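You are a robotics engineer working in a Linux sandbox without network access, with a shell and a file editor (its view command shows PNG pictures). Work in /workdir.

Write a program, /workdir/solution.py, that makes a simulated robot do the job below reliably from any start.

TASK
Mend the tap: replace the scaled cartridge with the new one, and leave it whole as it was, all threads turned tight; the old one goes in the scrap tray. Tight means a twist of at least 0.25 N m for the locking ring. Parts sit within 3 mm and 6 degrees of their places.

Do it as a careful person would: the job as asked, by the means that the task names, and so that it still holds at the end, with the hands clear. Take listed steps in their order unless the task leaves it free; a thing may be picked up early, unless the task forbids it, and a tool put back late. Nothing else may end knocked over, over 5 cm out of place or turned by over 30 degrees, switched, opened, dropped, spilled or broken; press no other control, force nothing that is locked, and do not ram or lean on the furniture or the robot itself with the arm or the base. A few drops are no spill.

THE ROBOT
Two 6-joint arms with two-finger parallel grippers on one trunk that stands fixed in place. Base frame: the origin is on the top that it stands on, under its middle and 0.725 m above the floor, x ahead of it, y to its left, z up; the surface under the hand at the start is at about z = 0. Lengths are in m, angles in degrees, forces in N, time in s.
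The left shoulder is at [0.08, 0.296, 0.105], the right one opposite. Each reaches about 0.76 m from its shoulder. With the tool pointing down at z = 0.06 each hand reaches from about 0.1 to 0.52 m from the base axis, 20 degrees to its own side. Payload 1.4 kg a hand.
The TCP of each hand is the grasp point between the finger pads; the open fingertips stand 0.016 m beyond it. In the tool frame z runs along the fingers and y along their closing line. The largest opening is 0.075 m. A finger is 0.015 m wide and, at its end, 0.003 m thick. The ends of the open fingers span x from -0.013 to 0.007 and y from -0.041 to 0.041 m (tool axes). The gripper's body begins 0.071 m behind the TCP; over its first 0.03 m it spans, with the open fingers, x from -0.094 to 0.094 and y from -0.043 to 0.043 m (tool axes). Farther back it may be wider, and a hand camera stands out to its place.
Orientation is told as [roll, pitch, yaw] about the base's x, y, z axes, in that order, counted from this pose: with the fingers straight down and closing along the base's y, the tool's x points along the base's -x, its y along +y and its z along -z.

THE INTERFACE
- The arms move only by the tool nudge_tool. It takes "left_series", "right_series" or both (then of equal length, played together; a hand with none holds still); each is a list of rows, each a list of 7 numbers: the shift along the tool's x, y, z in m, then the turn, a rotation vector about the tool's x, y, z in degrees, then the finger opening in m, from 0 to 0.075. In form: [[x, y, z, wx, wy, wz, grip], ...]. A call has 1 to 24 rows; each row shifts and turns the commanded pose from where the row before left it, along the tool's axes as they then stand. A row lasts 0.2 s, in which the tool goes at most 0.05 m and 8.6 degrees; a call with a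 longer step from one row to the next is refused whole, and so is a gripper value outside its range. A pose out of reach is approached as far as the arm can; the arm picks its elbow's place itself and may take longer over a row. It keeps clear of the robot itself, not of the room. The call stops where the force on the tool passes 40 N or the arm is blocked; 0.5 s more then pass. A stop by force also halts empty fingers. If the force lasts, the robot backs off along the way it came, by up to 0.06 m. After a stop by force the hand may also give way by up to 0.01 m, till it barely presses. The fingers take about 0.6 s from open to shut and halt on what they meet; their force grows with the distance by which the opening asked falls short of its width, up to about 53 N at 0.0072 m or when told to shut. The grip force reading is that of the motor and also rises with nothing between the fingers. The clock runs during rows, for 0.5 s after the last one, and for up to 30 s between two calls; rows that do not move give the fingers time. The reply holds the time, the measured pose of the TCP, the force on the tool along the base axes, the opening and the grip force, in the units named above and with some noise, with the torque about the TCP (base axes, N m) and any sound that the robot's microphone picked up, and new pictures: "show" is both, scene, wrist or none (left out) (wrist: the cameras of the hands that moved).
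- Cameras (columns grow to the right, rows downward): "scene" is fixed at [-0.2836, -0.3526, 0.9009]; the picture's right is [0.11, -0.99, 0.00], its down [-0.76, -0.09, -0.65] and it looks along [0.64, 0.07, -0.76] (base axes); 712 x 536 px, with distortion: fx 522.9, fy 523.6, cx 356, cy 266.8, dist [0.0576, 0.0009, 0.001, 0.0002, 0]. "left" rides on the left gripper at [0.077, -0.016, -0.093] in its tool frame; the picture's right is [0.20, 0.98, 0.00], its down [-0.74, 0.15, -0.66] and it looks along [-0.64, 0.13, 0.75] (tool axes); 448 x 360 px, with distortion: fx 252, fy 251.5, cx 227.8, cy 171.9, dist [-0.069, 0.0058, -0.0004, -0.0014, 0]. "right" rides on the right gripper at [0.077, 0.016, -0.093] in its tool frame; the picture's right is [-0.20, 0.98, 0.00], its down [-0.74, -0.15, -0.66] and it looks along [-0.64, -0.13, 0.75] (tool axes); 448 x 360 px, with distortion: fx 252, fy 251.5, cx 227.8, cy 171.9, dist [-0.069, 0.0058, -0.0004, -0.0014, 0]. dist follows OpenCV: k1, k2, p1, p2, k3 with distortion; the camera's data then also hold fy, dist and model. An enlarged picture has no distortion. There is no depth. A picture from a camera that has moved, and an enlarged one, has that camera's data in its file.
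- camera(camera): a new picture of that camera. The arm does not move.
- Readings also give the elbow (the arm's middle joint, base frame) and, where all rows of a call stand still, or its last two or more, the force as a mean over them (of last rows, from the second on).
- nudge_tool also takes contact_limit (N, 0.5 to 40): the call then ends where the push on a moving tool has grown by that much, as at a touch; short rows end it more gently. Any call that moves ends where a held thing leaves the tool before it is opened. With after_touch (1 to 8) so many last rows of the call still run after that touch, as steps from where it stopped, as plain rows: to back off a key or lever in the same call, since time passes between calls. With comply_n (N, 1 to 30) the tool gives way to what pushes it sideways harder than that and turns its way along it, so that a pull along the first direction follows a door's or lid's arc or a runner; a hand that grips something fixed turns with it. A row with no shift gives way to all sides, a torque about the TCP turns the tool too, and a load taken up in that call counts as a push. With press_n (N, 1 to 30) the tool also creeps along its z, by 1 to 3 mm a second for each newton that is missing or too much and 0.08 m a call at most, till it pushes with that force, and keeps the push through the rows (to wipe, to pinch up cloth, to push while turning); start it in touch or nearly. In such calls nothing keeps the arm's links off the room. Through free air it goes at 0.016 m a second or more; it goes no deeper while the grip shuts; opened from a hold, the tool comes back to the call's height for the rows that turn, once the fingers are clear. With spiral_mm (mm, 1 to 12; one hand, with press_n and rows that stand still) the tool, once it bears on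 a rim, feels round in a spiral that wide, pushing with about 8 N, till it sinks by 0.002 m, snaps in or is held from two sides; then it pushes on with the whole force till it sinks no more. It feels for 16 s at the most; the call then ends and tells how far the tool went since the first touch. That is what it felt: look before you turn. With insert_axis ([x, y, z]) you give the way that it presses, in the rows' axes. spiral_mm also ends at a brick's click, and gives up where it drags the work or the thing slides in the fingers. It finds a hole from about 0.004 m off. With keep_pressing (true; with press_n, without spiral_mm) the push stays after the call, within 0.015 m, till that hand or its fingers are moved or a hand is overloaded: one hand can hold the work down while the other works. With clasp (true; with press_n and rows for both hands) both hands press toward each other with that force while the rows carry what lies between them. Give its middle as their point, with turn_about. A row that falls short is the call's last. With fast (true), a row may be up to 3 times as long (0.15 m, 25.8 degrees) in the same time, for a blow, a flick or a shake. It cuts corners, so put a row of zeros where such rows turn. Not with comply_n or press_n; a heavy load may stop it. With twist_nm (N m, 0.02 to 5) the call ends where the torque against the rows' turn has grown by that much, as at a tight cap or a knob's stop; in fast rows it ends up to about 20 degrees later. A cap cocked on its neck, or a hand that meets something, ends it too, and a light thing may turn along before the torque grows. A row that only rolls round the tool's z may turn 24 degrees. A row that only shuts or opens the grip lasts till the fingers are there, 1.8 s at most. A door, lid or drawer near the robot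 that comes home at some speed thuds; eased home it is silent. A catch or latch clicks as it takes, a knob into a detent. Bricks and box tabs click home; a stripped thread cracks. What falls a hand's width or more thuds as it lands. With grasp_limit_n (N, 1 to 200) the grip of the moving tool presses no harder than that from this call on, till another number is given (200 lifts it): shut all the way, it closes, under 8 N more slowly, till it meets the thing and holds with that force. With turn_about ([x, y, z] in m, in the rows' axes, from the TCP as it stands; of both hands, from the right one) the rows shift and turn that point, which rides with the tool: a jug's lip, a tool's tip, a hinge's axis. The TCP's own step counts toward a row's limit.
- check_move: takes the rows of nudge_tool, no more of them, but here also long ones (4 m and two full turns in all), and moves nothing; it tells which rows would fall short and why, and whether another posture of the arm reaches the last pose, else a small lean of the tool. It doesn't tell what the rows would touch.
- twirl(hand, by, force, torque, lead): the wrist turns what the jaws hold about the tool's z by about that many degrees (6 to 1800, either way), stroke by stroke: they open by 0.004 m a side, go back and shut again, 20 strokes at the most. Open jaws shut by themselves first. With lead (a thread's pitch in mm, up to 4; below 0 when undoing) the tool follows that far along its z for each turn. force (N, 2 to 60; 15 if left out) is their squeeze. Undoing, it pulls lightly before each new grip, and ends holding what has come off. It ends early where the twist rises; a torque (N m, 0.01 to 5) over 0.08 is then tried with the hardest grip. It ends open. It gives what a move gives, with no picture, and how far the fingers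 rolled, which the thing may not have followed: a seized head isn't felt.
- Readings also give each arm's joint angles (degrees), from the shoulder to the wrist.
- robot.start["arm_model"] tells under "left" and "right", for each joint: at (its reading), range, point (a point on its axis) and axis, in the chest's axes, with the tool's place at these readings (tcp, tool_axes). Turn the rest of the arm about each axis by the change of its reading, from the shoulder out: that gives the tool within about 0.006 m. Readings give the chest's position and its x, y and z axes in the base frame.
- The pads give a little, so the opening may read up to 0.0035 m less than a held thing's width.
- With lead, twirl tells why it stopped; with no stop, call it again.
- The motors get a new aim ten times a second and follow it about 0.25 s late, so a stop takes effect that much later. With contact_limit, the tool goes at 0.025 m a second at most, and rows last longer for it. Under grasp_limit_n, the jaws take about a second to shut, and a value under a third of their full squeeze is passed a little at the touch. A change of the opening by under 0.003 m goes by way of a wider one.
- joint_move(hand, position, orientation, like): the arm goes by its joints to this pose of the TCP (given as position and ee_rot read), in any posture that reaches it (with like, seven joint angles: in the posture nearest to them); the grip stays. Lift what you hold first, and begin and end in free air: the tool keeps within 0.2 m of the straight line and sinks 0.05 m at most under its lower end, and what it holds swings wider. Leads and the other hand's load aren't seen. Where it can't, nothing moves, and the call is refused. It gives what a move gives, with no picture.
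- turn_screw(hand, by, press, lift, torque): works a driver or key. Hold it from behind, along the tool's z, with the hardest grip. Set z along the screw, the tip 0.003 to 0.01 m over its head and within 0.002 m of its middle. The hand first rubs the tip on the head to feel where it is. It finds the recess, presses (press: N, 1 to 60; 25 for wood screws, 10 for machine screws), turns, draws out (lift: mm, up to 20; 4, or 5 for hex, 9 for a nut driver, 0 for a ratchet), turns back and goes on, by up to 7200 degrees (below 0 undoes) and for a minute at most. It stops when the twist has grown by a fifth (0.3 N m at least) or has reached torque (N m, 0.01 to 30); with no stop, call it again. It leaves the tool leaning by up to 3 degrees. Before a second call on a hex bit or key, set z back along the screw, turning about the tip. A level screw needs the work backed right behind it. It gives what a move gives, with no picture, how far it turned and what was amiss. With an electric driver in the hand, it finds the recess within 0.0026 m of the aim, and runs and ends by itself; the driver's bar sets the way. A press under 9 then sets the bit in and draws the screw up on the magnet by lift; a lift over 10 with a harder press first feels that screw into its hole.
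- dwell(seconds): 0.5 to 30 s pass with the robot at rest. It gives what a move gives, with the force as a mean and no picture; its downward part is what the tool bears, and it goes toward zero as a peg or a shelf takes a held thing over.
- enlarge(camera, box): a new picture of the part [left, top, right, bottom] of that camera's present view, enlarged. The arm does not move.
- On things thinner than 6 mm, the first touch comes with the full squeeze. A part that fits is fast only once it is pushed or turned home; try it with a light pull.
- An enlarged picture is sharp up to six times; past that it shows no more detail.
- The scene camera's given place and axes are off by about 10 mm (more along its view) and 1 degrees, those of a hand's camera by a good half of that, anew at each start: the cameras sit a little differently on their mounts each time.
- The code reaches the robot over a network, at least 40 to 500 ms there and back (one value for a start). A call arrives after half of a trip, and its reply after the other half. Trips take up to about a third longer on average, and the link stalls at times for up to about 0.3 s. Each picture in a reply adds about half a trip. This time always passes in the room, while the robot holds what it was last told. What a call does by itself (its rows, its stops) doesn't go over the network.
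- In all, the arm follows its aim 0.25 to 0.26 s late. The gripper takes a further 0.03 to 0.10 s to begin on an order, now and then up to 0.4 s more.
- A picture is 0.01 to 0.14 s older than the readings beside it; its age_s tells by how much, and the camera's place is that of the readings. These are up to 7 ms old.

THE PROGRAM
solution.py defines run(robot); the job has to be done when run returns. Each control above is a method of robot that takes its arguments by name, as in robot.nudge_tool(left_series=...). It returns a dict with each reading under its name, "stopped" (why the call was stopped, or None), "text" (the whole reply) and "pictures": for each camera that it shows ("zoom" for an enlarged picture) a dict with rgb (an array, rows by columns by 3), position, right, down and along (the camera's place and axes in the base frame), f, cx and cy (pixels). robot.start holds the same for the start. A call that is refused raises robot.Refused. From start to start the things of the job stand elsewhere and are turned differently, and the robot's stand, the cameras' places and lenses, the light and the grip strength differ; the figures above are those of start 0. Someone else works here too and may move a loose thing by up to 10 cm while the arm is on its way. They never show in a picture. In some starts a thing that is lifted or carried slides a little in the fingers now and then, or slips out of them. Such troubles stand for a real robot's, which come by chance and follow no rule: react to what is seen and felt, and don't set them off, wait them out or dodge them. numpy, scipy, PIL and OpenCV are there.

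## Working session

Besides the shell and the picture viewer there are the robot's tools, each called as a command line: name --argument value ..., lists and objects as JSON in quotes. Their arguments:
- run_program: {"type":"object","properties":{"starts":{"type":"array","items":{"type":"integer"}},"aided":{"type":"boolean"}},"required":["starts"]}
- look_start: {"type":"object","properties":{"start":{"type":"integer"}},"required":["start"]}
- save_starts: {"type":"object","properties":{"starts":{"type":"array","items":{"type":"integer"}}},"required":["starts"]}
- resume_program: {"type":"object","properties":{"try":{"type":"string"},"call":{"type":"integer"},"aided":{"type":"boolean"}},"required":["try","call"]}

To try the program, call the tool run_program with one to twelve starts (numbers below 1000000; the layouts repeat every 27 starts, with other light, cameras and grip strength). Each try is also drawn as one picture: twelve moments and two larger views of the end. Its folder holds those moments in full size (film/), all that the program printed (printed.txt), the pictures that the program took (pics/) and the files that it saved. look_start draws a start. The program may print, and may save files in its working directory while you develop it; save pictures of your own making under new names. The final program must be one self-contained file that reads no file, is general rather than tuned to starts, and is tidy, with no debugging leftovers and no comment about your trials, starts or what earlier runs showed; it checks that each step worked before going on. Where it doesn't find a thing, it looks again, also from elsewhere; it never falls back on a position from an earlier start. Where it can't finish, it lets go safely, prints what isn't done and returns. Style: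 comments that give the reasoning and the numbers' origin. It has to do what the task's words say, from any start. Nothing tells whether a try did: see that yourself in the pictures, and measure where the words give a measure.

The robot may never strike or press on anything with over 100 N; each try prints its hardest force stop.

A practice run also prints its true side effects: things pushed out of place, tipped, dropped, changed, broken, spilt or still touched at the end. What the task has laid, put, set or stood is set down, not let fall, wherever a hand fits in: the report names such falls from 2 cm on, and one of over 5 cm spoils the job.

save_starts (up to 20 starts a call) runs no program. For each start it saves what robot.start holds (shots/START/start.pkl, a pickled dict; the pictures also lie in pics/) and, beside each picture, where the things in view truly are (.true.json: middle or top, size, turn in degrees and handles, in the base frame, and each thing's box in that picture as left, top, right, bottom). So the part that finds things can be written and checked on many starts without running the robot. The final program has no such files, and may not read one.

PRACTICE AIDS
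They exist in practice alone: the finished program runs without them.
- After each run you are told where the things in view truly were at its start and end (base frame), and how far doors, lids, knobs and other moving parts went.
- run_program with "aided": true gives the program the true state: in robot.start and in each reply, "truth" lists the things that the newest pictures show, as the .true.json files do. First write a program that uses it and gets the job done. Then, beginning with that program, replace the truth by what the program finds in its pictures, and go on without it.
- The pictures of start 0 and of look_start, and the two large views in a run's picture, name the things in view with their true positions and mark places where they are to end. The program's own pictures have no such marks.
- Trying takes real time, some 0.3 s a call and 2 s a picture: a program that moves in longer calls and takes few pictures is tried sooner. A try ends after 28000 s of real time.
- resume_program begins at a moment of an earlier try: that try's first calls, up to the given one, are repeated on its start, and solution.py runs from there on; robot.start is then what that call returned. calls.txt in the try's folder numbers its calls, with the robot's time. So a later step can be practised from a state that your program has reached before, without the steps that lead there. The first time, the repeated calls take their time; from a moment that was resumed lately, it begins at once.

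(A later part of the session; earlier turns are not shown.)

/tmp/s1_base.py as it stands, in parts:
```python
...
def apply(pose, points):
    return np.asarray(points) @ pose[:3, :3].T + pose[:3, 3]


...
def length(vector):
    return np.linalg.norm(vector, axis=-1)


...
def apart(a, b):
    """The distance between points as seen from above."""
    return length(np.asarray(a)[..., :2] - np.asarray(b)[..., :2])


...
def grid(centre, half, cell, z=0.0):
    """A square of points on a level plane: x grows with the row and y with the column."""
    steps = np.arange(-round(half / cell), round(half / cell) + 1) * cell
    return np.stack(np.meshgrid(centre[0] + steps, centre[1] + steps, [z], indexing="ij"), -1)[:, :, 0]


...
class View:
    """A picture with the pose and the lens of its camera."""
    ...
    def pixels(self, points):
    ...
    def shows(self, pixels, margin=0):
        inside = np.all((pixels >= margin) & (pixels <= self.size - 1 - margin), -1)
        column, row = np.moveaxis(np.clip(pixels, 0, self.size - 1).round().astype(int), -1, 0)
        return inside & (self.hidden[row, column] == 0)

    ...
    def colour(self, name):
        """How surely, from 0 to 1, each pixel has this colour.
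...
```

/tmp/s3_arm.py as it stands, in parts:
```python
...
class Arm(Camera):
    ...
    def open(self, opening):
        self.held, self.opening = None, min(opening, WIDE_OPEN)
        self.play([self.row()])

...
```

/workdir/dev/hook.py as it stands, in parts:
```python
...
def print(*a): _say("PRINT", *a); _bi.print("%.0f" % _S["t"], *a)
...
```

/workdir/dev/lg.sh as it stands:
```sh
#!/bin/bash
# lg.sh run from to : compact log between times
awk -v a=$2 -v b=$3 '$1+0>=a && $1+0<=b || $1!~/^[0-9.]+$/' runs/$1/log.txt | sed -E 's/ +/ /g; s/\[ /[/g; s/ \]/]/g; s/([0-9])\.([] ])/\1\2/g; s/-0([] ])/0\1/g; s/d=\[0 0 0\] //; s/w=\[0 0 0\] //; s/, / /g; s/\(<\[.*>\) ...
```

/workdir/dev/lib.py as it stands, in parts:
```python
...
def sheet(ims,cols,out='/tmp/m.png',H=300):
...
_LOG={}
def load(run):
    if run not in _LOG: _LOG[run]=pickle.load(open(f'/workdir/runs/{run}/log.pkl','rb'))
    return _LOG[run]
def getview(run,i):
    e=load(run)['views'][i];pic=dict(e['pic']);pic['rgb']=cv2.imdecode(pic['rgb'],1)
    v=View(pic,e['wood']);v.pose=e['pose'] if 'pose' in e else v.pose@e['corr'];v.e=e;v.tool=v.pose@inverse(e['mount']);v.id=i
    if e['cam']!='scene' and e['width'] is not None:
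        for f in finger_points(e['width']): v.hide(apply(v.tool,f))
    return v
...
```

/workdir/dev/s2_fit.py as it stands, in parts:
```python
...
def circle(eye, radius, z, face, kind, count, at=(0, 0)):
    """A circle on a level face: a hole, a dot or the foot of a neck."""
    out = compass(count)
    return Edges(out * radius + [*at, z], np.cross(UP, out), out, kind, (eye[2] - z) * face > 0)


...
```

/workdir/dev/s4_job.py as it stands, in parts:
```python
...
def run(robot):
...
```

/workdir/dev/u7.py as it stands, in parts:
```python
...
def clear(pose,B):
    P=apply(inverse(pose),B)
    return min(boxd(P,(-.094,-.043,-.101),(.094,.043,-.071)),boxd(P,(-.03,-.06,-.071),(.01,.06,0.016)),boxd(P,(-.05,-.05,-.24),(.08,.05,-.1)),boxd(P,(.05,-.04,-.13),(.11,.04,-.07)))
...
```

run_program --starts '[213,214,215,216,219,220,227,229,231,232,233,234]' --aided true

```text
start 213: the program ran to its end; ended at 1651 s after 908 calls; force stops 0; side effects: mx worn was dropped, not set down; picture: runs/024_start213/film.png
truly, at the start (base frame, m): new cartridge middle [0.238, 0.249, 0.033], turned -137.0 degrees; cover dome middle [0.275, -0.05, 0.07], turned -90.0 degrees; tap handle middle [0.247, -0.05, 0.103], turned -90.0 degrees; leaflet middle [0.621, -0.159, 0.133], turned -72.0 degrees; scrap tray middle [0.196, -0.443, 0.011], turned -65.0 degrees
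truly, at the end (base frame, m): new cartridge middle [0.238, 0.249, 0.033], turned -137.0 degrees; locking ring middle [0.241, -0.166, 0.013], turned 103.0 degrees; cover dome middle [0.328, -0.31, 0.018], turned -119.0 degrees; tap handle middle [0.333, -0.195, 0.013], turned 104.0 degrees; scaled cartridge middle [0.309, -0.157, 0.018], turned 109.0 degrees; scrap tray top [0.196, -0.443, 0.004], turned -65.0 degrees; scrap tray middle [0.196, -0.443, 0.011], turned -65.0 degrees; leaflet middle [0.621, -0.159, 0.133], turned -72.0 degrees
48 TEST tilted drop handle 90 56 0.081
51 Trouble: test drop handle.
285 TEST natural drop scaled cartridge 5 8
289 Trouble: the scaled cartridge slipped.
497 Trouble: the left hand cannot see the scaled cartridge.
717 Trouble: the left hand cannot see the scaled cartridge.
914 Trouble: the left hand cannot see the scaled cartridge.
1122 Trouble: the left hand cannot see the scaled cartridge.
1319 Trouble: the left hand cannot see the scaled cartridge.
1385 Trouble: the left hand cannot see the new cartridge.
1450 Trouble: the left hand cannot see the new cartridge.
1516 Trouble: the left hand cannot see the new cartridge.
1580 Trouble: the left hand cannot see the new cartridge.
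1644 Trouble: the left hand cannot see the new cartridge.
1651 Not done: scrap the scaled cartridge.
1651 Not done: refit the new cartridge.
1651 Not done: refit the locking ring.
1651 Not done: refit the cover dome.
1651 Not done: refit the handle.

start 214: the program ran to its end; ended at 2281 s after 409 calls; force stops 0; side effects: none; picture: runs/024_start214/film.png
truly, at the start (base frame, m): new cartridge middle [0.187, 0.115, 0.033], turned 177.0 degrees; cover dome middle [0.23, -0.053, 0.07], turned -45.0 degrees; tap handle middle [0.21, -0.073, 0.103], turned -45.0 degrees; scrap tray top [0.351, -0.461, 0.004], turned -49.0 degrees; scrap tray middle [0.351, -0.461, 0.011], turned -49.0 degrees; leaflet middle [0.46, 0.103, 0.133], turned -40.0 degrees
truly, at the end (base frame, m): new cartridge middle [0.187, 0.115, 0.033], turned 177.0 degrees; locking ring middle [0.23, -0.053, 0.069], turned -45.0 degrees; cover dome middle [0.23, -0.053, 0.07], turned -45.0 degrees; tap handle middle [0.212, -0.073, 0.088], turned -43.0 degrees; scaled cartridge middle [0.23, -0.053, 0.075], turned -45.0 degrees; scrap tray top [0.351, -0.461, 0.004], turned -49.0 degrees; leaflet middle [0.46, 0.103, 0.133], turned -40.0 degrees; scrap tray middle [0.351, -0.461, 0.011], turned -49.0 degrees
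40 TEST natural drop handle 1 4
43 Trouble: the handle slipped.
76 Trouble: the tap is not to be seen where it was.
102 Trouble: the tap is not to be seen where it was.
tion.py", line 1843, in g
    try: out = f(self, *a, **k)
               ~^^^^^^^^^^^^^^^
  File "solution.py", line 1166, in hover
    self.look(arm)
    ~~~~~~~~~^^^^^
  File "solution.py", line 1115, in look
    view = camera.look()
  File "solution.py", line 791, in look
    self.wide = self.shoot()
                ~~~~~~~~~~^^
  File "solution.py", line 1863, in g
    v = f(self, box)
  File "solution.py", line 852, in shoot
    view = super().shoot(box)
  File "solution.py", line 1863, in g
    v = f(self, box)
  File "solution.py", line 786, in shoot
    return View(self.robot.camera(camera=self.name)["pictures"][self.name])
                ~~~~~~~~~~~~~~~~~^^^^^^^^^^^^^^^^^^
  File "solution.py", line 1821, in call
    if _S["t"] > _TEST.get("cap", 2200): raise RuntimeError("time cap")
                                         ^^^^^^^^^^^^^^^^^^^^^^^^^^^^^^
RuntimeError: time cap

start 215: the program ran to its end; ended at 2227 s after 926 calls; force stops 0; side effects: mx worn was dropped, not set down; picture: runs/024_start215/film.png
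truly, at the start (base frame, m): new cartridge middle [0.213, -0.01, 0.033], turned -130.0 degrees; cover dome middle [0.371, -0.194, 0.07], turned -45.0 degrees; tap handle middle [0.351, -0.214, 0.103], turned -45.0 degrees; scrap tray top [0.496, -0.534, 0.004], turned -54.0 degrees; leaflet middle [0.592, 0.052, 0.133], turned -58.0 degrees; scrap tray middle [0.496, -0.534, 0.011], turned -54.0 degrees
truly, at the end (base frame, m): new cartridge middle [0.213, -0.01, 0.033], turned -130.0 degrees; locking ring middle [0.261, -0.478, 0.013], turned 107.0 degrees; cover dome middle [0.246, -0.103, 0.018], turned -46.0 degrees; tap handle middle [0.298, -0.36, 0.013], turned -123.0 degrees; scaled cartridge middle [0.34, -0.218, 0.067], turned -53.0 degrees; scrap tray top [0.496, -0.534, 0.004], turned -54.0 degrees; scrap tray middle [0.496, -0.534, 0.011], turned -54.0 degrees
43 TEST tilted drop handle -90 68 0.103
46 Trouble: test drop handle.
143 TEST natural drop cover dome 3 6
146 Trouble: the cover dome slipped.
490 TEST natural drop scaled cartridge 5 8
494 Trouble: the scaled cartridge slipped.
1209 Trouble: the scaled cartridge was not found.
1962 Trouble: the scaled cartridge was not found.
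                                                    ~~~~~~~~~~~~~~~^^^^^^^^^^^
  File "solution.py", line 1136, in look_round
    self.look(camera)
    ~~~~~~~~~^^^^^^^^
  File "solution.py", line 1115, in look
    view = camera.look()
  File "solution.py", line 791, in look
    self.wide = self.shoot()
                ~~~~~~~~~~^^
  File "solution.py", line 1863, in g
    v = f(self, box)
  File "solution.py", line 852, in shoot
    view = super().shoot(box)
  File "solution.py", line 1863, in g
    v = f(self, box)
  File "solution.py", line 786, in shoot
    return View(self.robot.camera(camera=self.name)["pictures"][self.name])
                ~~~~~~~~~~~~~~~~~^^^^^^^^^^^^^^^^^^
  File "solution.py", line 1821, in call
    if _S["t"] > _TEST.get("cap", 2200): raise RuntimeError("time cap")
                                         ^^^^^^^^^^^^^^^^^^^^^^^^^^^^^^
RuntimeError: time cap

start 216: the program ran to its end; ended at 2208 s after 1022 calls; force stops 0; side effects: mx scrap tipped; mx scrap is still touched; picture: runs/024_start216/film.png
truly, at the start (base frame, m): new cartridge middle [0.151, 0.062, 0.033], turned -75.0 degrees; cover dome middle [0.301, -0.124, 0.07], turned -45.0 degrees; tap handle middle [0.281, -0.144, 0.103], turned -45.0 degrees; scrap tray top [0.433, -0.524, 0.004], turned -76.0 degrees; scrap tray middle [0.433, -0.524, 0.011], turned -76.0 degrees; leaflet middle [0.557, 0.132, 0.133], turned -34.0 degrees
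truly, at the end (base frame, m): new cartridge middle [0.161, 0.069, 0.033], turned -75.0 degrees; locking ring middle [0.225, -0.254, 0.013], turned -76.0 degrees; cover dome middle [0.332, -0.399, 0.018], turned 80.0 degrees; tap handle middle [0.354, -0.281, 0.013], turned 79.0 degrees; scaled cartridge middle [0.309, -0.109, 0.082], turned -34.0 degrees; scrap tray middle [0.145, -0.316, 0.056], turned -119.0 degrees; leaflet middle [0.557, 0.132, 0.133], turned -34.0 degrees
30 TEST natural drop handle 5 8
34 Trouble: the handle slipped.
solution.py:1814: UserWarning: Gimbal lock detected. Setting third angle to zero since it is not possible to uniquely determine all angles.
  if isinstance(x, (list, tuple)): return "(" + ",".join(_show(i) for i in x[:4]) + ")"
342 TEST tilted drop cover dome 0 61 0.101
346 Trouble: test drop cover dome.
637 TEST tilted drop locking ring 45 63 0.11
640 Trouble: test drop locking ring.
736 TEST natural drop scaled cartridge 0 3
739 Trouble: the scaled cartridge slipped.
1828 Trouble: the scaled cartridge was not found.
                                                    ~~~~~~~~~~~~~~~^^^^^^^^^^^
  File "solution.py", line 1136, in look_round
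    self.look(camera)
    ~~~~~~~~~^^^^^^^^
  File "solution.py", line 1115, in look
    view = camera.look()
  File "solution.py", line 791, in look
    self.wide = self.shoot()
                ~~~~~~~~~~^^
  File "solution.py", line 1863, in g
    v = f(self, box)
  File "solution.py", line 852, in shoot
    view = super().shoot(box)
  File "solution.py", line 1863, in g
    v = f(self, box)
  File "solution.py", line 786, in shoot
    return View(self.robot.camera(camera=self.name)["pictures"][self.name])
                ~~~~~~~~~~~~~~~~~^^^^^^^^^^^^^^^^^^
  File "solution.py", line 1821, in call
    if _S["t"] > _TEST.get("cap", 2200): raise RuntimeError("time cap")
                                         ^^^^^^^^^^^^^^^^^^^^^^^^^^^^^^
RuntimeError: time cap

start 219: the program ran to its end; ended at 744 s after 634 calls; force stops 0; side effects: none; picture: runs/024_start219/film.png
truly, at the start (base frame, m): new cartridge middle [0.15, -0.194, 0.033], turned -129.0 degrees; cover dome middle [0.075, -0.1, 0.07], turned 90.0 degrees; tap handle middle [0.103, -0.1, 0.103], turned 90.0 degrees; scrap tray top [0.274, 0.252, 0.004], turned 93.0 degrees; scrap tray middle [0.274, 0.252, 0.011], turned 93.0 degrees
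truly, at the end (base frame, m): cover dome middle [0.075, -0.1, 0.07], turned 88.0 degrees; tap handle middle [0.103, -0.1, 0.103], turned 90.0 degrees; scaled cartridge middle [0.272, 0.254, 0.037], turned 129.0 degrees; scrap tray top [0.274, 0.252, 0.004], turned 93.0 degrees; scrap tray middle [0.274, 0.252, 0.011], turned 93.0 degrees
70 TEST tilted drop cover dome 45 71 0.098
74 Trouble: test drop cover dome.
287 TEST tilted drop locking ring 45 61 0.087
290 Trouble: test drop locking ring.
744 The tap is mended.

start 220: the program ran to its end; ended at 2235 s after 958 calls; force stops 0; side effects: none; picture: runs/024_start220/film.png
truly, at the start (base frame, m): new cartridge middle [0.103, -0.064, 0.033], turned 162.0 degrees; cover dome middle [0.371, -0.194, 0.07], turned -45.0 degrees; tap handle middle [0.351, -0.214, 0.103], turned -45.0 degrees; scrap tray top [0.553, -0.442, 0.004], turned -63.0 degrees; scrap tray middle [0.553, -0.442, 0.011], turned -63.0 degrees; leaflet middle [0.614, 0.06, 0.133], turned -49.0 degrees
truly, at the end (base frame, m): new cartridge middle [0.103, -0.064, 0.033], turned 162.0 degrees; locking ring middle [0.271, -0.471, 0.013], turned 111.0 degrees; cover dome middle [0.238, -0.101, 0.018], turned -26.0 degrees; tap handle middle [0.347, -0.379, 0.013], turned 61.0 degrees; scaled cartridge middle [0.334, -0.154, 0.026], turned -64.0 degrees; scrap tray top [0.553, -0.442, 0.004], turned -63.0 degrees; scrap tray middle [0.553, -0.442, 0.011], turned -63.0 degrees
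114 TEST natural drop handle 6 9
118 Trouble: the handle slipped.
solution.py:1814: UserWarning: Gimbal lock detected. Setting third angle to zero since it is not possible to uniquely determine all angles.
  if isinstance(x, (list, tuple)): return "(" + ",".join(_show(i) for i in x[:4]) + ")"
367 TEST tilted drop locking ring 0 73 0.091
371 Trouble: test drop locking ring.
441 TEST tilted drop scaled cartridge 0 62 0.079
444 Trouble: test drop scaled cartridge.
699 Trouble: the hands cannot get at the scaled cartridge.
1337 Trouble: the scaled cartridge was not found.
2056 Trouble: the scaled cartridge was not found.
                                                    ~~~~~~~~~~~~~~~^^^^^^^^^^^
  File "solution.py", line 1136, in look_round
    self.look(camera)
    ~~~~~~~~~^^^^^^^^
  File "solution.py", line 1115, in look
    view = camera.look()
  File "solution.py", line 791, in look
    self.wide = self.shoot()
                ~~~~~~~~~~^^
  File "solution.py", line 1863, in g
    v = f(self, box)
  File "solution.py", line 852, in shoot
    view = super().shoot(box)
  File "solution.py", line 1863, in g
    v = f(self, box)
  File "solution.py", line 786, in shoot
    return View(self.robot.camera(camera=self.name)["pictures"][self.name])
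                ~~~~~~~~~~~~~~~~~^^^^^^^^^^^^^^^^^^
  File "solution.py", line 1821, in call
    if _S["t"] > _TEST.get("cap", 2200): raise RuntimeError("time cap")
                                         ^^^^^^^^^^^^^^^^^^^^^^^^^^^^^^
RuntimeError: time cap

start 227: the program ran to its end; ended at 2217 s after 859 calls; force stops 0; side effects: none; picture: runs/024_start227/film.png
truly, at the start (base frame, m): new cartridge middle [0.019, -0.114, 0.033], turned 5.0 degrees; cover dome middle [0.125, -0.15, 0.07], turned 90.0 degrees; tap handle middle [0.153, -0.15, 0.103], turned 90.0 degrees; scrap tray top [0.308, 0.235, 0.004], turned 117.0 degrees; scrap tray middle [0.308, 0.235, 0.011], turned 117.0 degrees
truly, at the end (base frame, m): new cartridge middle [0.019, -0.114, 0.033], turned 5.0 degrees; locking ring middle [0.295, -0.424, 0.013], turned -155.0 degrees; cover dome middle [0.327, -0.305, 0.018], turned 60.0 degrees; tap handle middle [0.327, -0.174, 0.013], turned 128.0 degrees; scaled cartridge middle [0.108, -0.148, 0.082], turned 87.0 degrees; scrap tray top [0.308, 0.235, 0.004], turned 117.0 degrees; scrap tray middle [0.308, 0.235, 0.011], turned 117.0 degrees
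43 TEST natural drop handle 8 11
48 Trouble: the handle slipped.
solution.py:1814: UserWarning: Gimbal lock detected. Setting third angle to zero since it is not possible to uniquely determine all angles.
  if isinstance(x, (list, tuple)): return "(" + ",".join(_show(i) for i in x[:4]) + ")"
361 TEST tilted drop locking ring 0 58 0.09
364 Trouble: test drop locking ring.
440 TEST natural drop scaled cartridge 3 6
444 Trouble: the scaled cartridge slipped.
1200 Trouble: the scaled cartridge was not found.
1950 Trouble: the scaled cartridge was not found.
                                                    ~~~~~~~~~~~~~~~^^^^^^^^^^^
  File "solution.py", line 1136, in look_round
    self.look(camera)
    ~~~~~~~~~^^^^^^^^
  File "solution.py", line 1115, in look
    view = camera.look()
  File "solution.py", line 791, in look
    self.wide = self.shoot()
                ~~~~~~~~~~^^
  File "solution.py", line 1863, in g
    v = f(self, box)
  File "solution.py", line 852, in shoot
    view = super().shoot(box)
  File "solution.py", line 1863, in g
    v = f(self, box)
  File "solution.py", line 786, in shoot
    return View(self.robot.camera(camera=self.name)["pictures"][self.name])
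                ~~~~~~~~~~~~~~~~~^^^^^^^^^^^^^^^^^^
  File "solution.py", line 1821, in call
    if _S["t"] > _TEST.get("cap", 2200): raise RuntimeError("time cap")
                                         ^^^^^^^^^^^^^^^^^^^^^^^^^^^^^^
RuntimeError: time cap

start 229: the simulator could not run this start; take another

start 231: the program ran to its end; ended at 642 s after 404 calls; force stops 0; side effects: none; picture: runs/024_start231/film.png
truly, at the start (base frame, m): new cartridge middle [0.105, -0.055, 0.033], turned -169.0 degrees; cover dome middle [0.301, -0.194, 0.07], turned -45.0 degrees; tap handle middle [0.281, -0.214, 0.103], turned -45.0 degrees; scrap tray top [0.466, -0.649, 0.004], turned -59.0 degrees; leaflet middle [0.571, -0.065, 0.133], turned -36.0 degrees; scrap tray middle [0.466, -0.649, 0.011], turned -59.0 degrees
truly, at the end (base frame, m): cover dome middle [0.301, -0.194, 0.07], turned -41.0 degrees; tap handle middle [0.281, -0.214, 0.103], turned -45.0 degrees; scaled cartridge middle [0.466, -0.646, 0.037], turned -118.0 degrees; scrap tray top [0.466, -0.649, 0.004], turned -59.0 degrees; leaflet middle [0.571, -0.065, 0.133], turned -36.0 degrees; scrap tray middle [0.466, -0.649, 0.011], turned -59.0 degrees
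641 The tap is mended.

start 232: the program ran to its end; ended at 1082 s after 819 calls; force stops 0; side effects: none; picture: runs/024_start232/film.png
truly, at the start (base frame, m): new cartridge middle [0.092, 0.04, 0.033], turned 117.0 degrees; cover dome middle [0.23, -0.194, 0.07], turned -45.0 degrees; tap handle middle [0.21, -0.214, 0.103], turned -45.0 degrees; scrap tray top [0.372, -0.45, 0.004], turned -74.0 degrees; scrap tray middle [0.372, -0.45, 0.011], turned -74.0 degrees; leaflet middle [0.372, 0.071, 0.133], turned -42.0 degrees
truly, at the end (base frame, m): cover dome middle [0.23, -0.194, 0.07], turned 34.0 degrees; tap handle middle [0.21, -0.214, 0.103], turned -45.0 degrees; scaled cartridge middle [0.368, -0.452, 0.037], turned -121.0 degrees; scrap tray top [0.371, -0.45, 0.004], turned -74.0 degrees; leaflet middle [0.383, 0.084, 0.133], turned -42.0 degrees; scrap tray middle [0.371, -0.45, 0.011], turned -74.0 degrees
77 TEST tilted drop cover dome 45 77 0.093
81 Trouble: test drop cover dome.
270 Trouble: the locking ring slipped.
326 TEST natural drop scaled cartridge 4 7
329 Trouble: the scaled cartridge slipped.
368 Trouble: the scaled cartridge slipped.
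440 Trouble: the new cartridge slipped.
484 Trouble: the new cartridge slipped.
552 Trouble: something keeps the hand from the new cartridge.
572 Trouble: something keeps the hand from the new cartridge.
1082 The tap is mended.

start 233: the program ran to its end; ended at 752 s after 567 calls; force stops 0; side effects: none; picture: runs/024_start233/film.png
truly, at the start (base frame, m): new cartridge middle [0.191, -0.017, 0.033], turned -34.0 degrees; cover dome middle [0.275, -0.05, 0.07], turned -90.0 degrees; tap handle middle [0.247, -0.05, 0.103], turned -90.0 degrees; scrap tray top [0.153, -0.484, 0.004], turned -119.0 degrees; leaflet middle [0.552, 0.015, 0.133], turned -103.0 degrees; scrap tray middle [0.153, -0.484, 0.011], turned -119.0 degrees
truly, at the end (base frame, m): cover dome middle [0.275, -0.05, 0.07], turned -85.0 degrees; tap handle middle [0.247, -0.05, 0.103], turned -90.0 degrees; scaled cartridge middle [0.142, -0.492, 0.022], turned -64.0 degrees; scrap tray top [0.153, -0.484, 0.004], turned -119.0 degrees; scrap tray middle [0.153, -0.484, 0.011], turned -119.0 degrees; leaflet middle [0.552, 0.015, 0.133], turned -103.0 degrees
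183 TEST tilted drop locking ring 0 59 0.075
187 Trouble: test drop locking ring.
301 TEST natural drop scaled cartridge 4 7
304 Trouble: the scaled cartridge slipped.
334 Trouble: something keeps the hand from the scaled cartridge.
418 TEST natural drop new cartridge 9 12
422 Trouble: the new cartridge slipped.
490 Trouble: the locking ring is not where it was.
752 The tap is mended.

start 234: the program ran to its end; ended at 880 s after 696 calls; force stops 0; side effects: none; picture: runs/024_start234/film.png
truly, at the start (base frame, m): new cartridge middle [0.362, 0.307, 0.033], turned 7.0 degrees; cover dome middle [0.275, -0.05, 0.07], turned -90.0 degrees; tap handle middle [0.247, -0.05, 0.103], turned -90.0 degrees; scrap tray middle [0.215, -0.495, 0.011], turned -123.0 degrees; leaflet middle [0.59, 0.041, 0.133], turned -91.0 degrees
truly, at the end (base frame, m): new cartridge middle [0.275, -0.05, 0.075], turned -131.0 degrees; locking ring middle [0.275, -0.05, 0.069], turned -102.0 degrees; cover dome middle [0.275, -0.05, 0.07], turned -114.0 degrees; tap handle middle [0.247, -0.05, 0.103], turned -90.0 degrees; scaled cartridge middle [0.216, -0.494, 0.037], turned -116.0 degrees; scrap tray top [0.215, -0.495, 0.004], turned -123.0 degrees; scrap tray middle [0.215, -0.495, 0.011], turned -123.0 degrees; leaflet middle [0.59, 0.041, 0.133], turned -91.0 degrees
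67 TEST tilted drop handle 0 64 0.08
70 Trouble: test drop handle.
solution.py:1814: UserWarning: Gimbal lock detected. Setting third angle to zero since it is not possible to uniquely determine all angles.
  if isinstance(x, (list, tuple)): return "(" + ",".join(_show(i) for i in x[:4]) + ")"
118 Trouble: the handle is not where it was.
134 Trouble: the handle is not where it was.
150 Trouble: the handle is not where it was.
165 Trouble: the handle is not where it was.
396 TEST natural drop scaled cartridge 5 8
399 Trouble: the scaled cartridge slipped.
491 TEST natural drop new cartridge 3 6
494 Trouble: the new cartridge slipped.
576 Trouble: the new cartridge slipped.
880 The tap is mended.
```

```bash
cd /workdir && rm dev/test.json; python3 - <<'EOF'
import cv2,numpy as np
o=[]
for n in (213,214,215,216,220,227):
    im=cv2.imread(f'/workdir/runs/024_start{n}/film.png')[600:1000];im=cv2.resize(im,None,fx=.62,fy=.62,interpolation=cv2.INTER_AREA);cv2.putText(im,str(n),(2,20),0,.6,(0,255,255),2);o.append(im)
cv2.imwrite('/tmp/m.png',np.vstack([np.hstack(o[i:i+2]) for i in (0,2,4)]))
EOF
dev/lg.sh 024_start213 285 420 150 | grep -v -E "^ ?[0-9.]+ #|seek v[0-9]+ o " | head -70
```

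```text
 285.3 fit v59 old_cartridge 0.64/52 [-0.7 0.4 0.2][-0.1 0.5 -0.1] -> <[264.9 -31 72][3.1 4.6 -93.3]>
 285.3 seek v59 old_cartridge 0.71/59 [9.5 -9.5 0.7][-15 -14.2 -0.2] -> <[265.4 -30.7 70.8][2.3 4 -93.4]>
 285.3 FREE_SPOT (right) scaled cartridge ()
 285.3 = [370 -435 0]
 285.3 PRINT TEST natural drop scaled cartridge 5 8
 288.6 PRINT Trouble: the scaled cartridge slipped.
 288.6 RECOVER scaled cartridge
 295.9 HOVER right [269.2 -25.3 5.9]
 298.0 CALIBRATE
 298.0 SEE_ON_TAP scaled cartridge
 298.0 seek v61 0.92/121 [-4.1 5.8 4.5][-0.3 0.6 0.4] -> <[274.9 -21.9 11][3 4.8 -93]>
 298.0 seek v61 seated 0.16/12 [0 -0.1 -16][0.1 0 0] -> <[272.6 -24.9 48.8][3 4.7 -93]>
 298.0 seek v61 seated 0.31/29 [5.3 4.4 -15.6][27.5 22.8 -1.5] -> <[279 -31.3 58.1][43.4 25.4 -83.3]>
 298.0 SCRAP scaled cartridge
 298.0 FETCH right scaled cartridge .
 298.0 LOCATE right scaled cartridge
 298.0 HOVER right [291.5 -207.5 0] 0
 303.0 CALIBRATE
 303.0 SEE_LOOSE right scaled cartridge 0.33
 303.0 seek v63 old_cartridge 0.34/36 [-5.1 -3.5 9.4][-1.1 -0.5 0.7] -> <[312.9 -194.5 14.5][1.1 -4.9 0.7]>
 303.0 seek v63 old_cartridge 0.30/28 [-0.1 -1.4 0.3][-1.3 -0.2 -0.7] -> <[300.3 -199.7 23.4][-2.9 84 16.9]>
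 303.0 seek v64 old_cartridge 0.37/39 [-6.8 -4.8 13.8][-1.4 -0.7 0.9] -> <[311 -195.6 17.6][1 -6.1 0.8]>
 303.0 seek v64 old_cartridge 0.41/40 [5.1 -0.6 2.6][-1.9 0.9 -1.1] -> <[305.5 -199.7 16.5][-18.7 85.4 9.4]>
 303.0 seek v65 old_cartridge 0.24/26 [0.2 0 -0.2][-0.7 -0.8 0.5] -> <[258.5 -159.8 3.7][3.8 -5.7 0.3]>
 303.0 seek v65 old_cartridge 0.30/30 [1.3 0.2 0.2][-0.8 0.2 -0.5] -> <[234.2 -161.7 20.6][22.4 85.5 38.1]>
 303.0 seek v66 old_cartridge 0.19/9 [-11 4.4 10.7][-0.1 0.1 0] -> <[643.2 -390.5 17.7][-1.1 -5.3 0]>
 303.0 seek v66 old_cartridge 0.45/17 [-4.2 0.9 -7][0 0 0] -> <[633.2 -389.7 25.4][3.9 84.1 -7.4]>
 303.0 seek v67 old_cartridge 0.21/23 [7.3 5.1 -10.6][-0.3 0 0.2] -> <[316.2 -73.7 -11.4][4.2 -5.1 0]>
 303.0 seek v67 old_cartridge 0.23/21 [0.4 -0.4 -0.1][-0.2 0.7 0.1] -> <[323.5 -49.5 18.5][106.2 84 63]>
 303.0 seek v68 old_cartridge 0.11/12 [12.2 10 -2.3][-0.4 -0.2 0.3] -> <[1077.1 701.5 -3.8][3.6 -4.2 0.1]>
 303.0 seek v68 old_cartridge 0.17/18 [2.1 4.3 -7.9][-0.4 -0.4 0.1] -> <[1150.4 754.1 24.5][128.7 85.7 30.6]>
 303.0 seek v69 old_cartridge 0.24/26 [-9.5 -2 14][0 0.6 -0.1] -> <[345.3 -193.7 9.5][3.1 -4.1 -0.1]>
 303.0 seek v69 old_cartridge 0.21/23 [13.9 -3.1 -10.3][0.9 -0.1 -0.5] -> <[415.5 -179.4 5.3][-150.3 84.4 28.8]>
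 303.0 seek v70 old_cartridge 0.30/32 [-0.1 -0.3 0.2][-0.1 0 0.1] -> <[262.9 -31.9 5.6][3.3 -3.6 -0.1]>
 303.0 seek v70 old_cartridge 0.40/40 [7.2 -2.5 6.9][1.1 0 0.1] -> <[269.1 -67.3 9.7][-35.9 84.6 50.4]>
 303.0 seek v71 old_cartridge 0.22/24 [6.8 11.7 -11.1][0.2 0.1 -0.1] -> <[340.6 36.7 -15.1][4.5 -4 -0.3]>
 303.0 seek v71 old_cartridge 0.35/32 [5.3 -3.3 7.1][-2.2 2 -0.6] -> <[349.2 2.5 10.4][-56.5 86.2 22.9]>
 303.0 = 0
 303.0 SEARCH scaled cartridge 0.33
 303.0 SEE_LOOSE scene scaled cartridge 0.33
 303.0 seek v73 old_cartridge 0.26/28 [11.6 -8.1 -6.4][-0.2 -0.4 0] -> <[294.4 -184.5 -5][-0.4 0 0]>
 303.0 seek v73 old_cartridge 0.70/71 [-8.9 10.6 -7.6][0.9 -0.3 0.3] -> <[261.2 -166 29.9][34.4 89.5 52.9]>
 303.0 = 0.6961
 303.0 HOVER right [284 -164.4 0] 0
 332.3 CALIBRATE
 332.3 SEE_LOOSE right scaled cartridge 0.33
 332.3 seek v75 old_cartridge 0.37/40 [-1.3 -0.4 9.7][1 -0.6 -0.4] -> <[301.4 -150.1 16.7][4 -6.5 -0.7]>
 332.3 seek v75 old_cartridge 0.68/66 [-0.5 -0.1 -0.3][-0.1 0.2 0] -> <[286.3 -152.6 27.2][19.4 84.7 34.6]>
 332.3 = 0.6804
 332.3 SEE_LOOSE right handle
 332.3 seek v76 handle 0.77/79 [0.2 -1 -1.3][0.1 -0.5 0] -> <[323.7 -185.2 0.4][-5.8 -3.5 101.1]>
 332.3 seek v76 handle 0.51/59 [0.2 -3.2 4.5][0.7 1 -0.7] -> <[324.6 -187.2 37.2][-172.3 0.6 -78.4]>
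 332.3 = 0.7745
 332.3 SEE_LOOSE right locking ring
 332.3 seek v77 ring 0.90/129 [0.2 -0.1 -0.3][-0.5 -0.3 0.3] -> <[251.2 -148 4][1.9 -3.6 0.2]>
 332.3 = 0.8958
 332.3 CHOOSE right scaled cartridge <[288.2 -151.5 24.4][19.4 84.7 34.6]> 
 332.3 CHOOSE right scaled cartridge <[288.2 -151.5 24.4][19.4 84.7 34.6]> (<[20.6 0 -12.8][0 -50 0]>,<[22.5 0 -9][0 -60 0]>,<[23.7 0 -5][0 -70 0]>,<[
 332.3 LOCATE left scaled cartridge
 332.3 HOVER left [305.5 -146.9 0] 0
 332.3 LOOKOUT right 0
 345.6 CALIBRATE
 350.0 CALIBRATE
 350.0 seek v78 0.97/68 [-15.7 4.3 21.3][-0.2 0.1 0] -> <[2.2 0.6 0.1][-0.2 0.1 0]>
 350.0 SEE_LOOSE left scaled cartridge 0.33
 350.0 seek v80 old_cartridge 0.34/37 [-3.2 3.9 6][-0.5 0.3 0.2] -> <[284.6 -137.7 6.5][-1.3 0.1 0.2]>
 350.0 seek v80 old_cartridge 0.63/67 [-0.3 0.1 0][0 0.2 0] -> <[276.1 -158 18.5][-176.5 89.6 -151.4]>
 350.0 = 0
 350.0 SEARCH scaled cartridge 0.33
 350.0 SEE_LOOSE scene scaled cartridge 0.33
```

View /tmp/m.png

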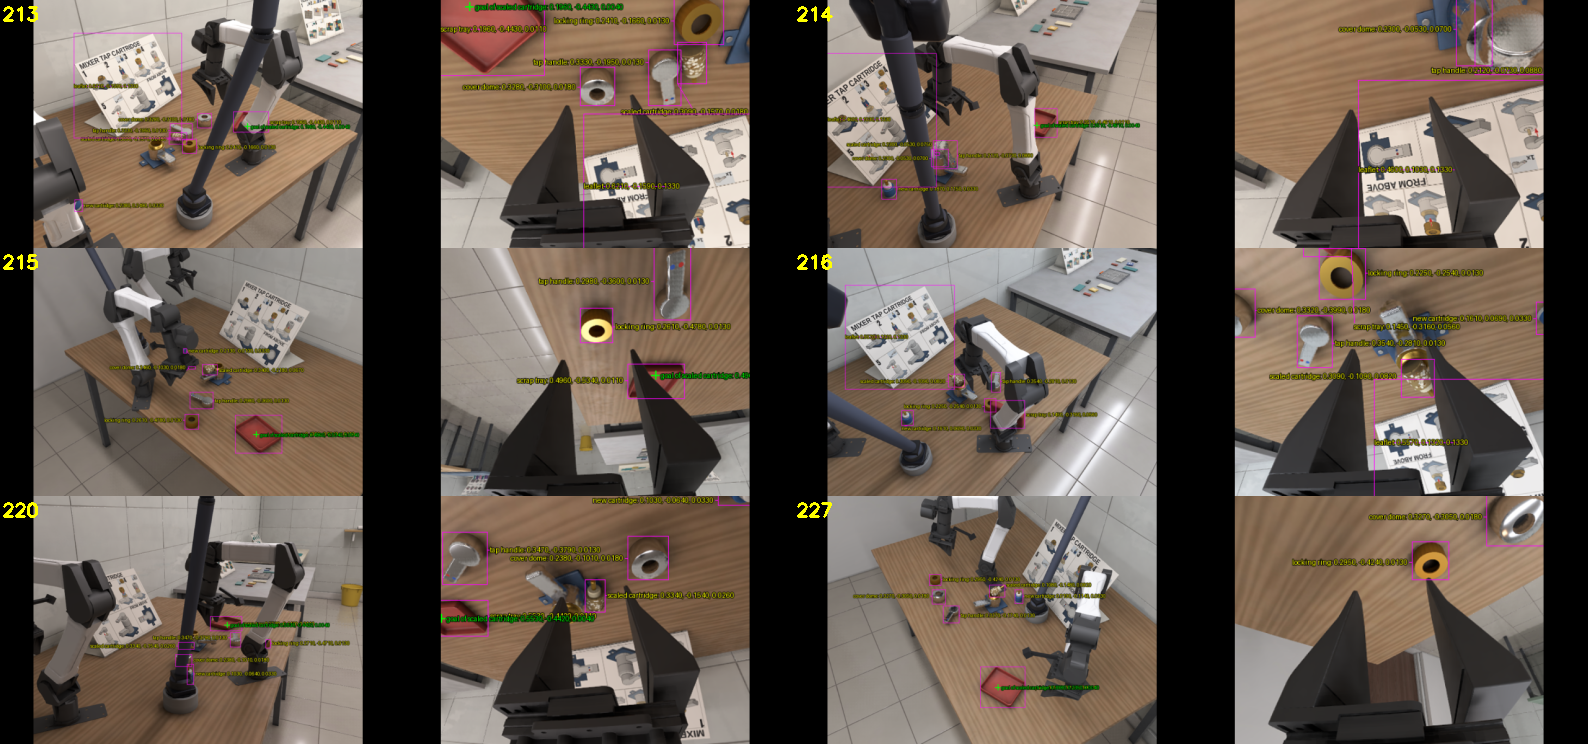

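```bash
cd /workdir && cat dev/slips.py; python3 dev/slips.py 01 | cut -c1-200; python3 dev/slips.py 02 | cut -c1-200
```

```text
import glob,os,re,pickle,sys,numpy as np
# real slips: where in the flow, tool height, and where the part ended
for d in sorted(glob.glob('/workdir/runs/%s*'%sys.argv[1])):
    if not os.path.exists(d+'/log.txt'): continue
    L=open(d+'/log.txt').read().split('\n');ev=[];test=-99;step='';t0=0;p=''
    for l in L:
        m=re.match(r'\s*([\d.]+) +(.*)',l)
        if not m: continue
        t,s=float(m[1]),m[2]
        if 'TEST' in s: test=t
        if re.match('PICK_UP|SET_DOWN|PUT_ON|LIFT_OFF|HOVER|SNAP_HOME|PRESS|SCREW|UNSCREW',s): step=s.split()[0]
        if 'grasp_limit' in s: t0=t
        q=re.search(r'p=\[(.*?)\]',s)
        if q: p=np.array(q[1].split(),float)
        if 'PRINT' in s and 'slipped' in s and t-test>12: ev.append((t,re.search('the (.*) slipped',s)[1],step,t-t0,p))
    if not ev: continue
    V=pickle.load(open(d+'/log.pkl','rb'))['views'] if os.path.exists(d+'/log.pkl') else []
    for t,name,step,dt,p in ev:
        n='tap handle' if name=='handle' else name
        a=next((v['truth'][n] for v in V if v['t']>t+1 and v.get('truth') and n in v['truth']),None);tap=next((v['tap'] for v in V if v['t']>t and v.get('tap') is not None),None)
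        s=''
        if a and tap is not None: c=np.array(a['centre'])*1000;s='-> z%.0f tilt %s moved %.0f, from tap %.0f (tool %.0f)'%(c[2],a.get('tilt'),np.hypot(*(c-p)[:2]),np.hypot(*(c-tap[:3,3]*1000)[:2]),np.hypot(*(p-tap[:3,3]*1000)[:2]))
        print(os.path.basename(d)[:3],os.path.basename(d)[9:],'%.0f'%t,name,step,'%.0fs z%.0f'%(dt,p[2]),s,'OK' if any('mended' in l for l in L) else 'fail')
015 18 84 handle SET_DOWN 45s z165 -> z13 tilt 180 moved 105, from tap 239 (tool 158) fail
015 6 317 new cartridge SET_DOWN 6s z168 -> z33 tilt 0 moved 54, from tap 214 (tool 207) fail
016 30 246 scaled cartridge LIFT_OFF 2s z115 -> z83 tilt 0 moved 20, from tap 27 (tool 9) fail
018 114 201 locking ring SET_DOWN 12s z169 -> z78 tilt 14 moved 79, from tap 8 (tool 84) OK
018 115 208 locking ring LIFT_OFF 8s z142 -> z78 tilt 12 moved 2, from tap 2 (tool 1) OK
018 126 356 new cartridge PUT_ON 5s z164 -> z33 tilt 0 moved 77, from tap 179 (tool 132) OK
018 127 67 cover dome SET_DOWN 8s z168 -> z22 tilt 180 moved 146, from tap 427 (tool 363) OK
018 127 548 cover dome PUT_ON 4s z168 -> z18 tilt 180 moved 173, from tap 340 (tool 193) OK
018 127 870 cover dome SET_DOWN 5s z168 -> z18 tilt 0 moved 23, from tap 240 (tool 261) OK
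019 136 45 handle SET_DOWN 10s z54 -> z13 tilt 0 moved 27, from tap 191 (tool 201) OK
019 136 428 handle LIFT_OFF 2s z141 -> z103 tilt 1 moved 30, from tap 23 (tool 7) OK
019 143 788 cover dome PUT_ON 6s z168 -> z18 tilt 0 moved 158, from tap 289 (tool 133) OK
019 147 57 handle SET_DOWN 10s z163 -> z13 tilt 0 moved 84, from tap 255 (tool 171) OK
019 147 567 handle SET_DOWN 7s z167 -> z13 tilt 180 moved 147, from tap 118 (tool 126) OK
019 147 4960 handle PICK_UP 3s z54 -> z13 tilt 180 moved 36, from tap 142 (tool 178) OK
020 174 203 handle PRESS 14s z53 -> z18 tilt 90 moved 89, from tap 125 (tool 162) fail
022 192 778 handle PICK_UP 3s z47 -> z13 tilt 0 moved 14, from tap 225 (tool 214) OK
022 193 271 new cartridge PUT_ON 5s z168 -> z33 tilt 0 moved 99, from tap 311 (tool 215) OK
023 206 262 new cartridge PUT_ON 5s z167  OK
024 232 270 locking ring LIFT_OFF 9s z142 -> z78 tilt 12 moved 1, from tap 3 (tool 4) OK
024 232 368 scaled cartridge PICK_UP 2s z71 -> z34 tilt 4 moved 3, from tap 86 (tool 87) OK
024 232 440 new cartridge PUT_ON 6s z168 -> z33 tilt 0 moved 105, from tap 278 (tool 192) OK
024 232 484 new cartridge PUT_ON 7s z168 -> z18 tilt 90 moved 148, from tap 188 (tool 41) OK
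024 234 576 new cartridge PUT_ON 5s z168 -> z33 tilt 0 moved 153, from tap 166 (tool 141) OK
```

```bash
cd /workdir && dev/lg.sh 024_start213 1319 1345 150 | grep -v -E "^ ?[0-9.]+ #|seek v[0-9]+ o " | head -24; python3 - <<'EOF'
import sys; sys.path.insert(0,'dev')
from lib import *
V=load('024_start213')['views']
print([(i,v['cam'],np.round(v['wood'],2).tolist()) for i,v in enumerate(V) if np.any(v['pic'].get('dist',0))][:60:2])
EOF
```

```text
1319.4 CALIBRATE
1319.4 SEE_LOOSE left scaled cartridge 0.33
1319.4 seek v383 old_cartridge 0.35/39 [-0.7 6.3 13.5][0 0.2 0.1] -> <[288.4 -127 11.9][0.8 0.9 0.1]>
1319.4 seek v383 old_cartridge 0.27/27 [-0.3 0 0][-0.3 -0.2 -0.2] -> <[254.1 -131.5 17.1][-136.3 89.7 90.5]>
1319.4 = 0
1319.4 SEARCH scaled cartridge 0.33
1319.4 SEE_LOOSE scene scaled cartridge 0.33
1319.4 seek v385 old_cartridge 0.28/31 [-5 3.5 4.3][0.3 -0.1 -0.1] -> <[283.1 -149.3 5.4][0.9 -0.1 -0.1]>
1319.4 seek v385 old_cartridge 0.74/75 [-8.3 9.9 -6][1.6 0.4 0.2] -> <[262.1 -166.6 29.1][22.4 89.4 41.1]>
1319.4 = 0.7353
1319.4 PRINT Trouble: the left hand cannot see the scaled cartridge.
1319.4 RECOVER scaled cartridge
1319.4 REFIT new cartridge
1319.4 FETCH right new cartridge .
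1319.4 LOCATE left new cartridge
1319.4 HOVER left [229.4 248.7 0] 0
1331.5 CALIBRATE
1331.5 SEE_LOOSE left new cartridge 0.33
1331.5 seek v387 new_cartridge 0.93/100 [-0.4 0 0.7][-0.1 -0.1 0] -> <[231.8 255.3 -0.8][-0.7 1.8 0]>
1331.5 = 0
1331.5 SEARCH new cartridge 0.33
1331.5 SEE_LOOSE scene new cartridge 0.33
1331.5 seek v389 new_cartridge 0.85/92 [0.4 0 -0.4][0 -0.1 0] -> <[228.4 248.7 5.8][-0.3 0.1 0]>
1331.5 = 0.8519
[(0, 'scene', [0.25, -0.28999999165534973]), (5, 'scene', [0.25, -0.28999999165534973]), (8, 'right', [0.23999999463558197, -0.30000001192092896]), (17, 'right', [0.23999999463558197, -0.28999999165534973]), (28, 'right', [0.23999999463558197, -0.30000001192092896]), (51, 'right', [0.25999999046325684, -0.28999999165534973]), (62, 'right', [0.23999999463558197, -0.28999999165534973]), (74, 'right', [0.23999999463558197, -0.28999999165534973]), (81, 'scene', [0.25, -0.28999999165534973]), (93, 'left', [0.23000000417232513, -0.27000001072883606]), (97, 'scene', [0.25, -0.28999999165534973]), (109, 'left', [0.23000000417232513, -0.27000001072883606]), (113, 'scene', [0.25, -0.28999999165534973]), (124, 'left', [0.23000000417232513, -0.27000001072883606]), (128, 'scene', [0.25, -0.28999999165534973]), (134, 'left', [0.10999999940395355, -0.25999999046325684]), (146, 'left', [0.11999999731779099, -0.2800000011920929]), (158, 'left', [0.23000000417232513, -0.27000001072883606]), (162, 'left', [0.12999999523162842, -0.28999999165534973]), (174, 'left', [0.23000000417232513, -0.27000001072883606]), (178, 'left', [0.11999999731779099, -0.28999999165534973]), (190, 'left', [0.23000000417232513, -0.27000001072883606]), (194, 'right', [0.23999999463558197, -0.28999999165534973]), (208, 'scene', [0.25, -0.28999999165534973]), (220, 'left', [0.23000000417232513, -0.27000001072883606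]), (224, 'scene', [0.25, -0.28999999165534973]), (236, 'left', [0.23000000417232513, -0.27000001072883606]), (240, 'scene', [0.25, -0.28999999165534973]), (252, 'left', [0.23000000417232513, -0.27000001072883606]), (256, 'scene', [0.25, -0.28999999165534973])]
```

```bash
cd /workdir && python3 - <<'EOF'
import sys; sys.path.insert(0,'dev')
from lib import *
ims=[]
for i in (79,80,134,386,387):
    v=getview('024_start213',i);print(i,v.wood)
    ims.append((v.rgb.astype(np.uint8)[...,::-1].copy(),str(i)))
for i in (79,80,134,386,387):
    v=getview('024_start213',i);ims.append(cv2.cvtColor(np.uint8(v.colour('ground')*255),cv2.COLOR_GRAY2BGR))
sheet(ims,5,H=240)
EOF
```

```text
79 [ 0.2 -0.3]
80 [ 0.2 -0.3]
134 [ 0.1 -0.3]
386 [ 0.2 -0.3]
387 [ 0.2 -0.3]
```

View /tmp/m.png

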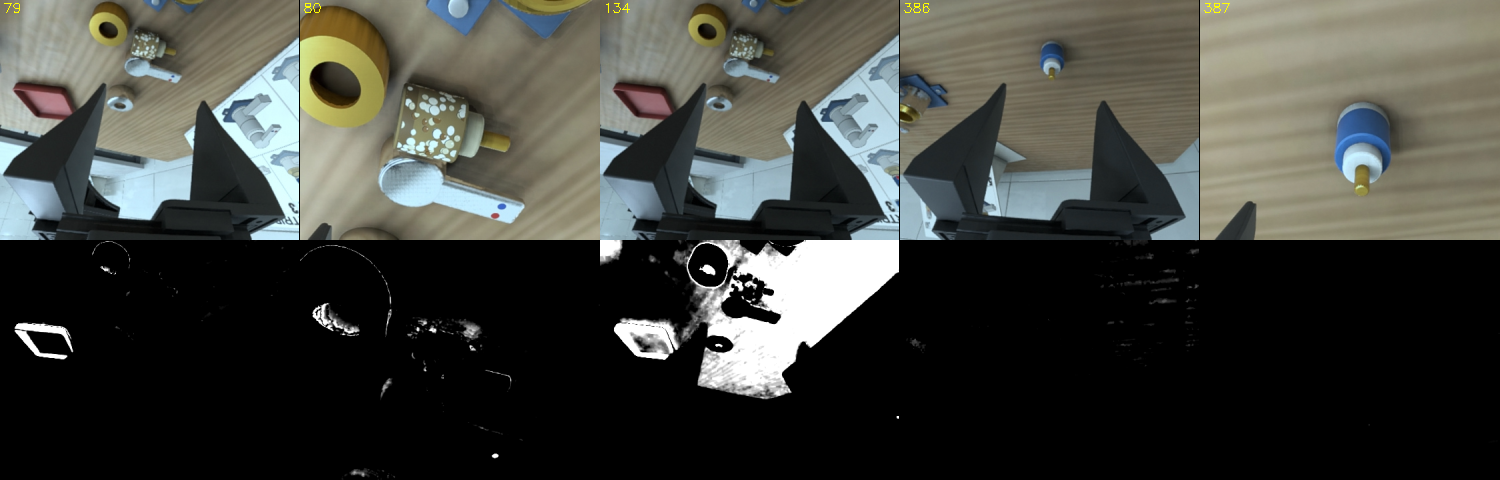

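```bash
cd /workdir && ls shots | wc -l; cat > dev/u47.py <<'EOF'
# wood tint: all wide views of all runs + start pictures -> small tint images and a reference value
import sys,os; sys.path.insert(0,"/workdir/dev")
from lib import *
import lib
from multiprocessing import Pool
def item(v,key):
    t=v.tint+v.wood;cells=grid((.3,0),.5,.006);cells=cells[(cells[...,0]>-.05)&(cells[...,0]<.5)&(apart(cells,(0,0))<.62)]
    px=v.pixels(cells);m=v.shows(px)&(apply(inverse(v.pose),cells)[:,2]>.03)
    return dict(key=key,tint=t[::3,::3].astype(np.float16),lum=v.rgb.mean(2)[::3,::3].astype(np.uint8),px=np.int16(px[m]/3),old=np.array(v.wood))
def one(run):
    out=[]
    if run.startswith('shots'):
        s=pickle.load(open(f'/workdir/{run}/start.pkl','rb'))
        return [item(View(p),(run,c,0)) for c,p in s['pictures'].items()]
    V=load(run)['views'];n={}
    for i,e in enumerate(V):
        if np.any(e['pic'].get('dist',0)):
            n[e['cam']]=n.get(e['cam'],0)+1
            if n[e['cam']]<=(1 if e['cam']=='scene' else 12): out.append(item(getview(run,i),(run,e['cam'],i)))
    lib._LOG.clear();return out
if __name__=="__main__":
    runs=[d.split('/')[-1] for d in sorted(glob.glob("/workdir/runs/01[5-9]_start*")+glob.glob("/workdir/runs/02*_start*")) if os.path.exists(d+'/log.pkl')]
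    runs+=['shots/'+d for d in sorted(os.listdir('/workdir/shots')) if os.path.exists(f'/workdir/shots/{d}/start.pkl')]
    R=sum(Pool(2).map(one,runs,2),[]);pickle.dump(R,open('/tmp/wood.pkl','wb'));print(len(R))
EOF
time python3 dev/u47.py; python3 - <<'EOF'
import sys; sys.path.insert(0,'/workdir/dev')
from lib import *
R=pickle.load(open('/tmp/wood.pkl','rb'))
# reference: median of the warmer half of the pixels over the table area
ref=[]
for r in R:
    t=r['tint'].astype(np.float32)[r['px'][:,1],r['px'][:,0]];w=t[:,0]-t[:,1]
    if len(t)<50: ref.append([np.nan]*2);continue
    k=t[(w>np.percentile(w,80)-.1)&(w<np.percentile(w,80)+.1)];ref.append(np.median(k,0))
ref=np.array(ref);old=np.array([r['old'] for r in R]);print(np.nanpercentile(ref,[0,1,5,50,95,99,100],axis=0).T.round(2).tolist())
d=length(ref-old);print(np.nanpercentile(d,[50,90,99]).round(3).tolist())
im=np.full((600,600,3),255,np.uint8)
for p,e in zip(ref,d):
    if np.isfinite(e): cv2.circle(im,(int(300+(p[0]-.23)*1000),int(300+(p[1]+.27)*1000)),2,(0,0,255) if e>.05 else (0,0,0),-1)
cv2.circle(im,(300,300),170,(255,0,0));cv2.circle(im,(300,300),100,(255,200,0));cv2.imwrite('/tmp/m.png',im)
import collections
print(collections.Counter((r['key'][0],r['key'][1]) for r,e in zip(R,d) if e>.05))
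EOF
```

```text
27
1521
[[0.01, 0.06, 0.16, 0.23, 0.32, 0.72, 0.82], [-0.4, -0.36, -0.33, -0.27, -0.16, -0.03, 0.01]]
[0.006, 0.032, 0.519]
Counter({('024_start213', 'left'): 12, ('017_start35', 'left'): 7, ('016_start43', 'right'): 5, ('019_start151', 'right'): 5, ('016_start30', 'right'): 4, ('017_start46', 'left'): 4, ('020_start178', 'right'): 4, ('023_start205', 'right'): 4, ('024_start232', 'right'): 4, ('015_start17', 'right'): 3, ('015_start24', 'right'): 3, ('015_start6', 'right'): 3, ('016_start52', 'right'): 3, ('018_start114', 'right'): 3, ('018_start129', 'right'): 3, ('023_start201', 'right'): 3, ('023_start201', 'left'): 3, ('023_start206', 'right'): 3, ('023_start209', 'right'): 3, ('023_start210', 'right'): 3, ('015_start12', 'left'): 2, ('016_start29', 'right'): 2, ('016_start39', 'left'): 2, ('017_start33', 'right'): 2, ('017_start41', 'left'): 2, ('018_start111', 'right'): 2, ('018_start126', 'right'): 2, ('015_start20', 'right'): 1, ('016_start38', 'right'): 1, ('016_start39', 'right'): 1, ('016_start51', 'right'): 1, ('017_start34', 'left'): 1, ('017_start41', 'right'): 1, ('017_start57', 'right'): 1, ('018_start126', 'scene'): 1, ('019_start147', 'scene'): 1, ('020_start186', 'right'): 1, ('022_start192', 'right'): 1, ('023_start201', 'scene'): 1, ('023_start207', 'right'): 1, ('024_start213', 'right'): 1, ('024_start214', 'right'): 1, ('024_start219', 'right'): 1, ('024_start227', 'right'): 1, ('shots/12', 'right'): 1})
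real	0m22.573s
user	0m30.051s
sys	0m7.906s
```

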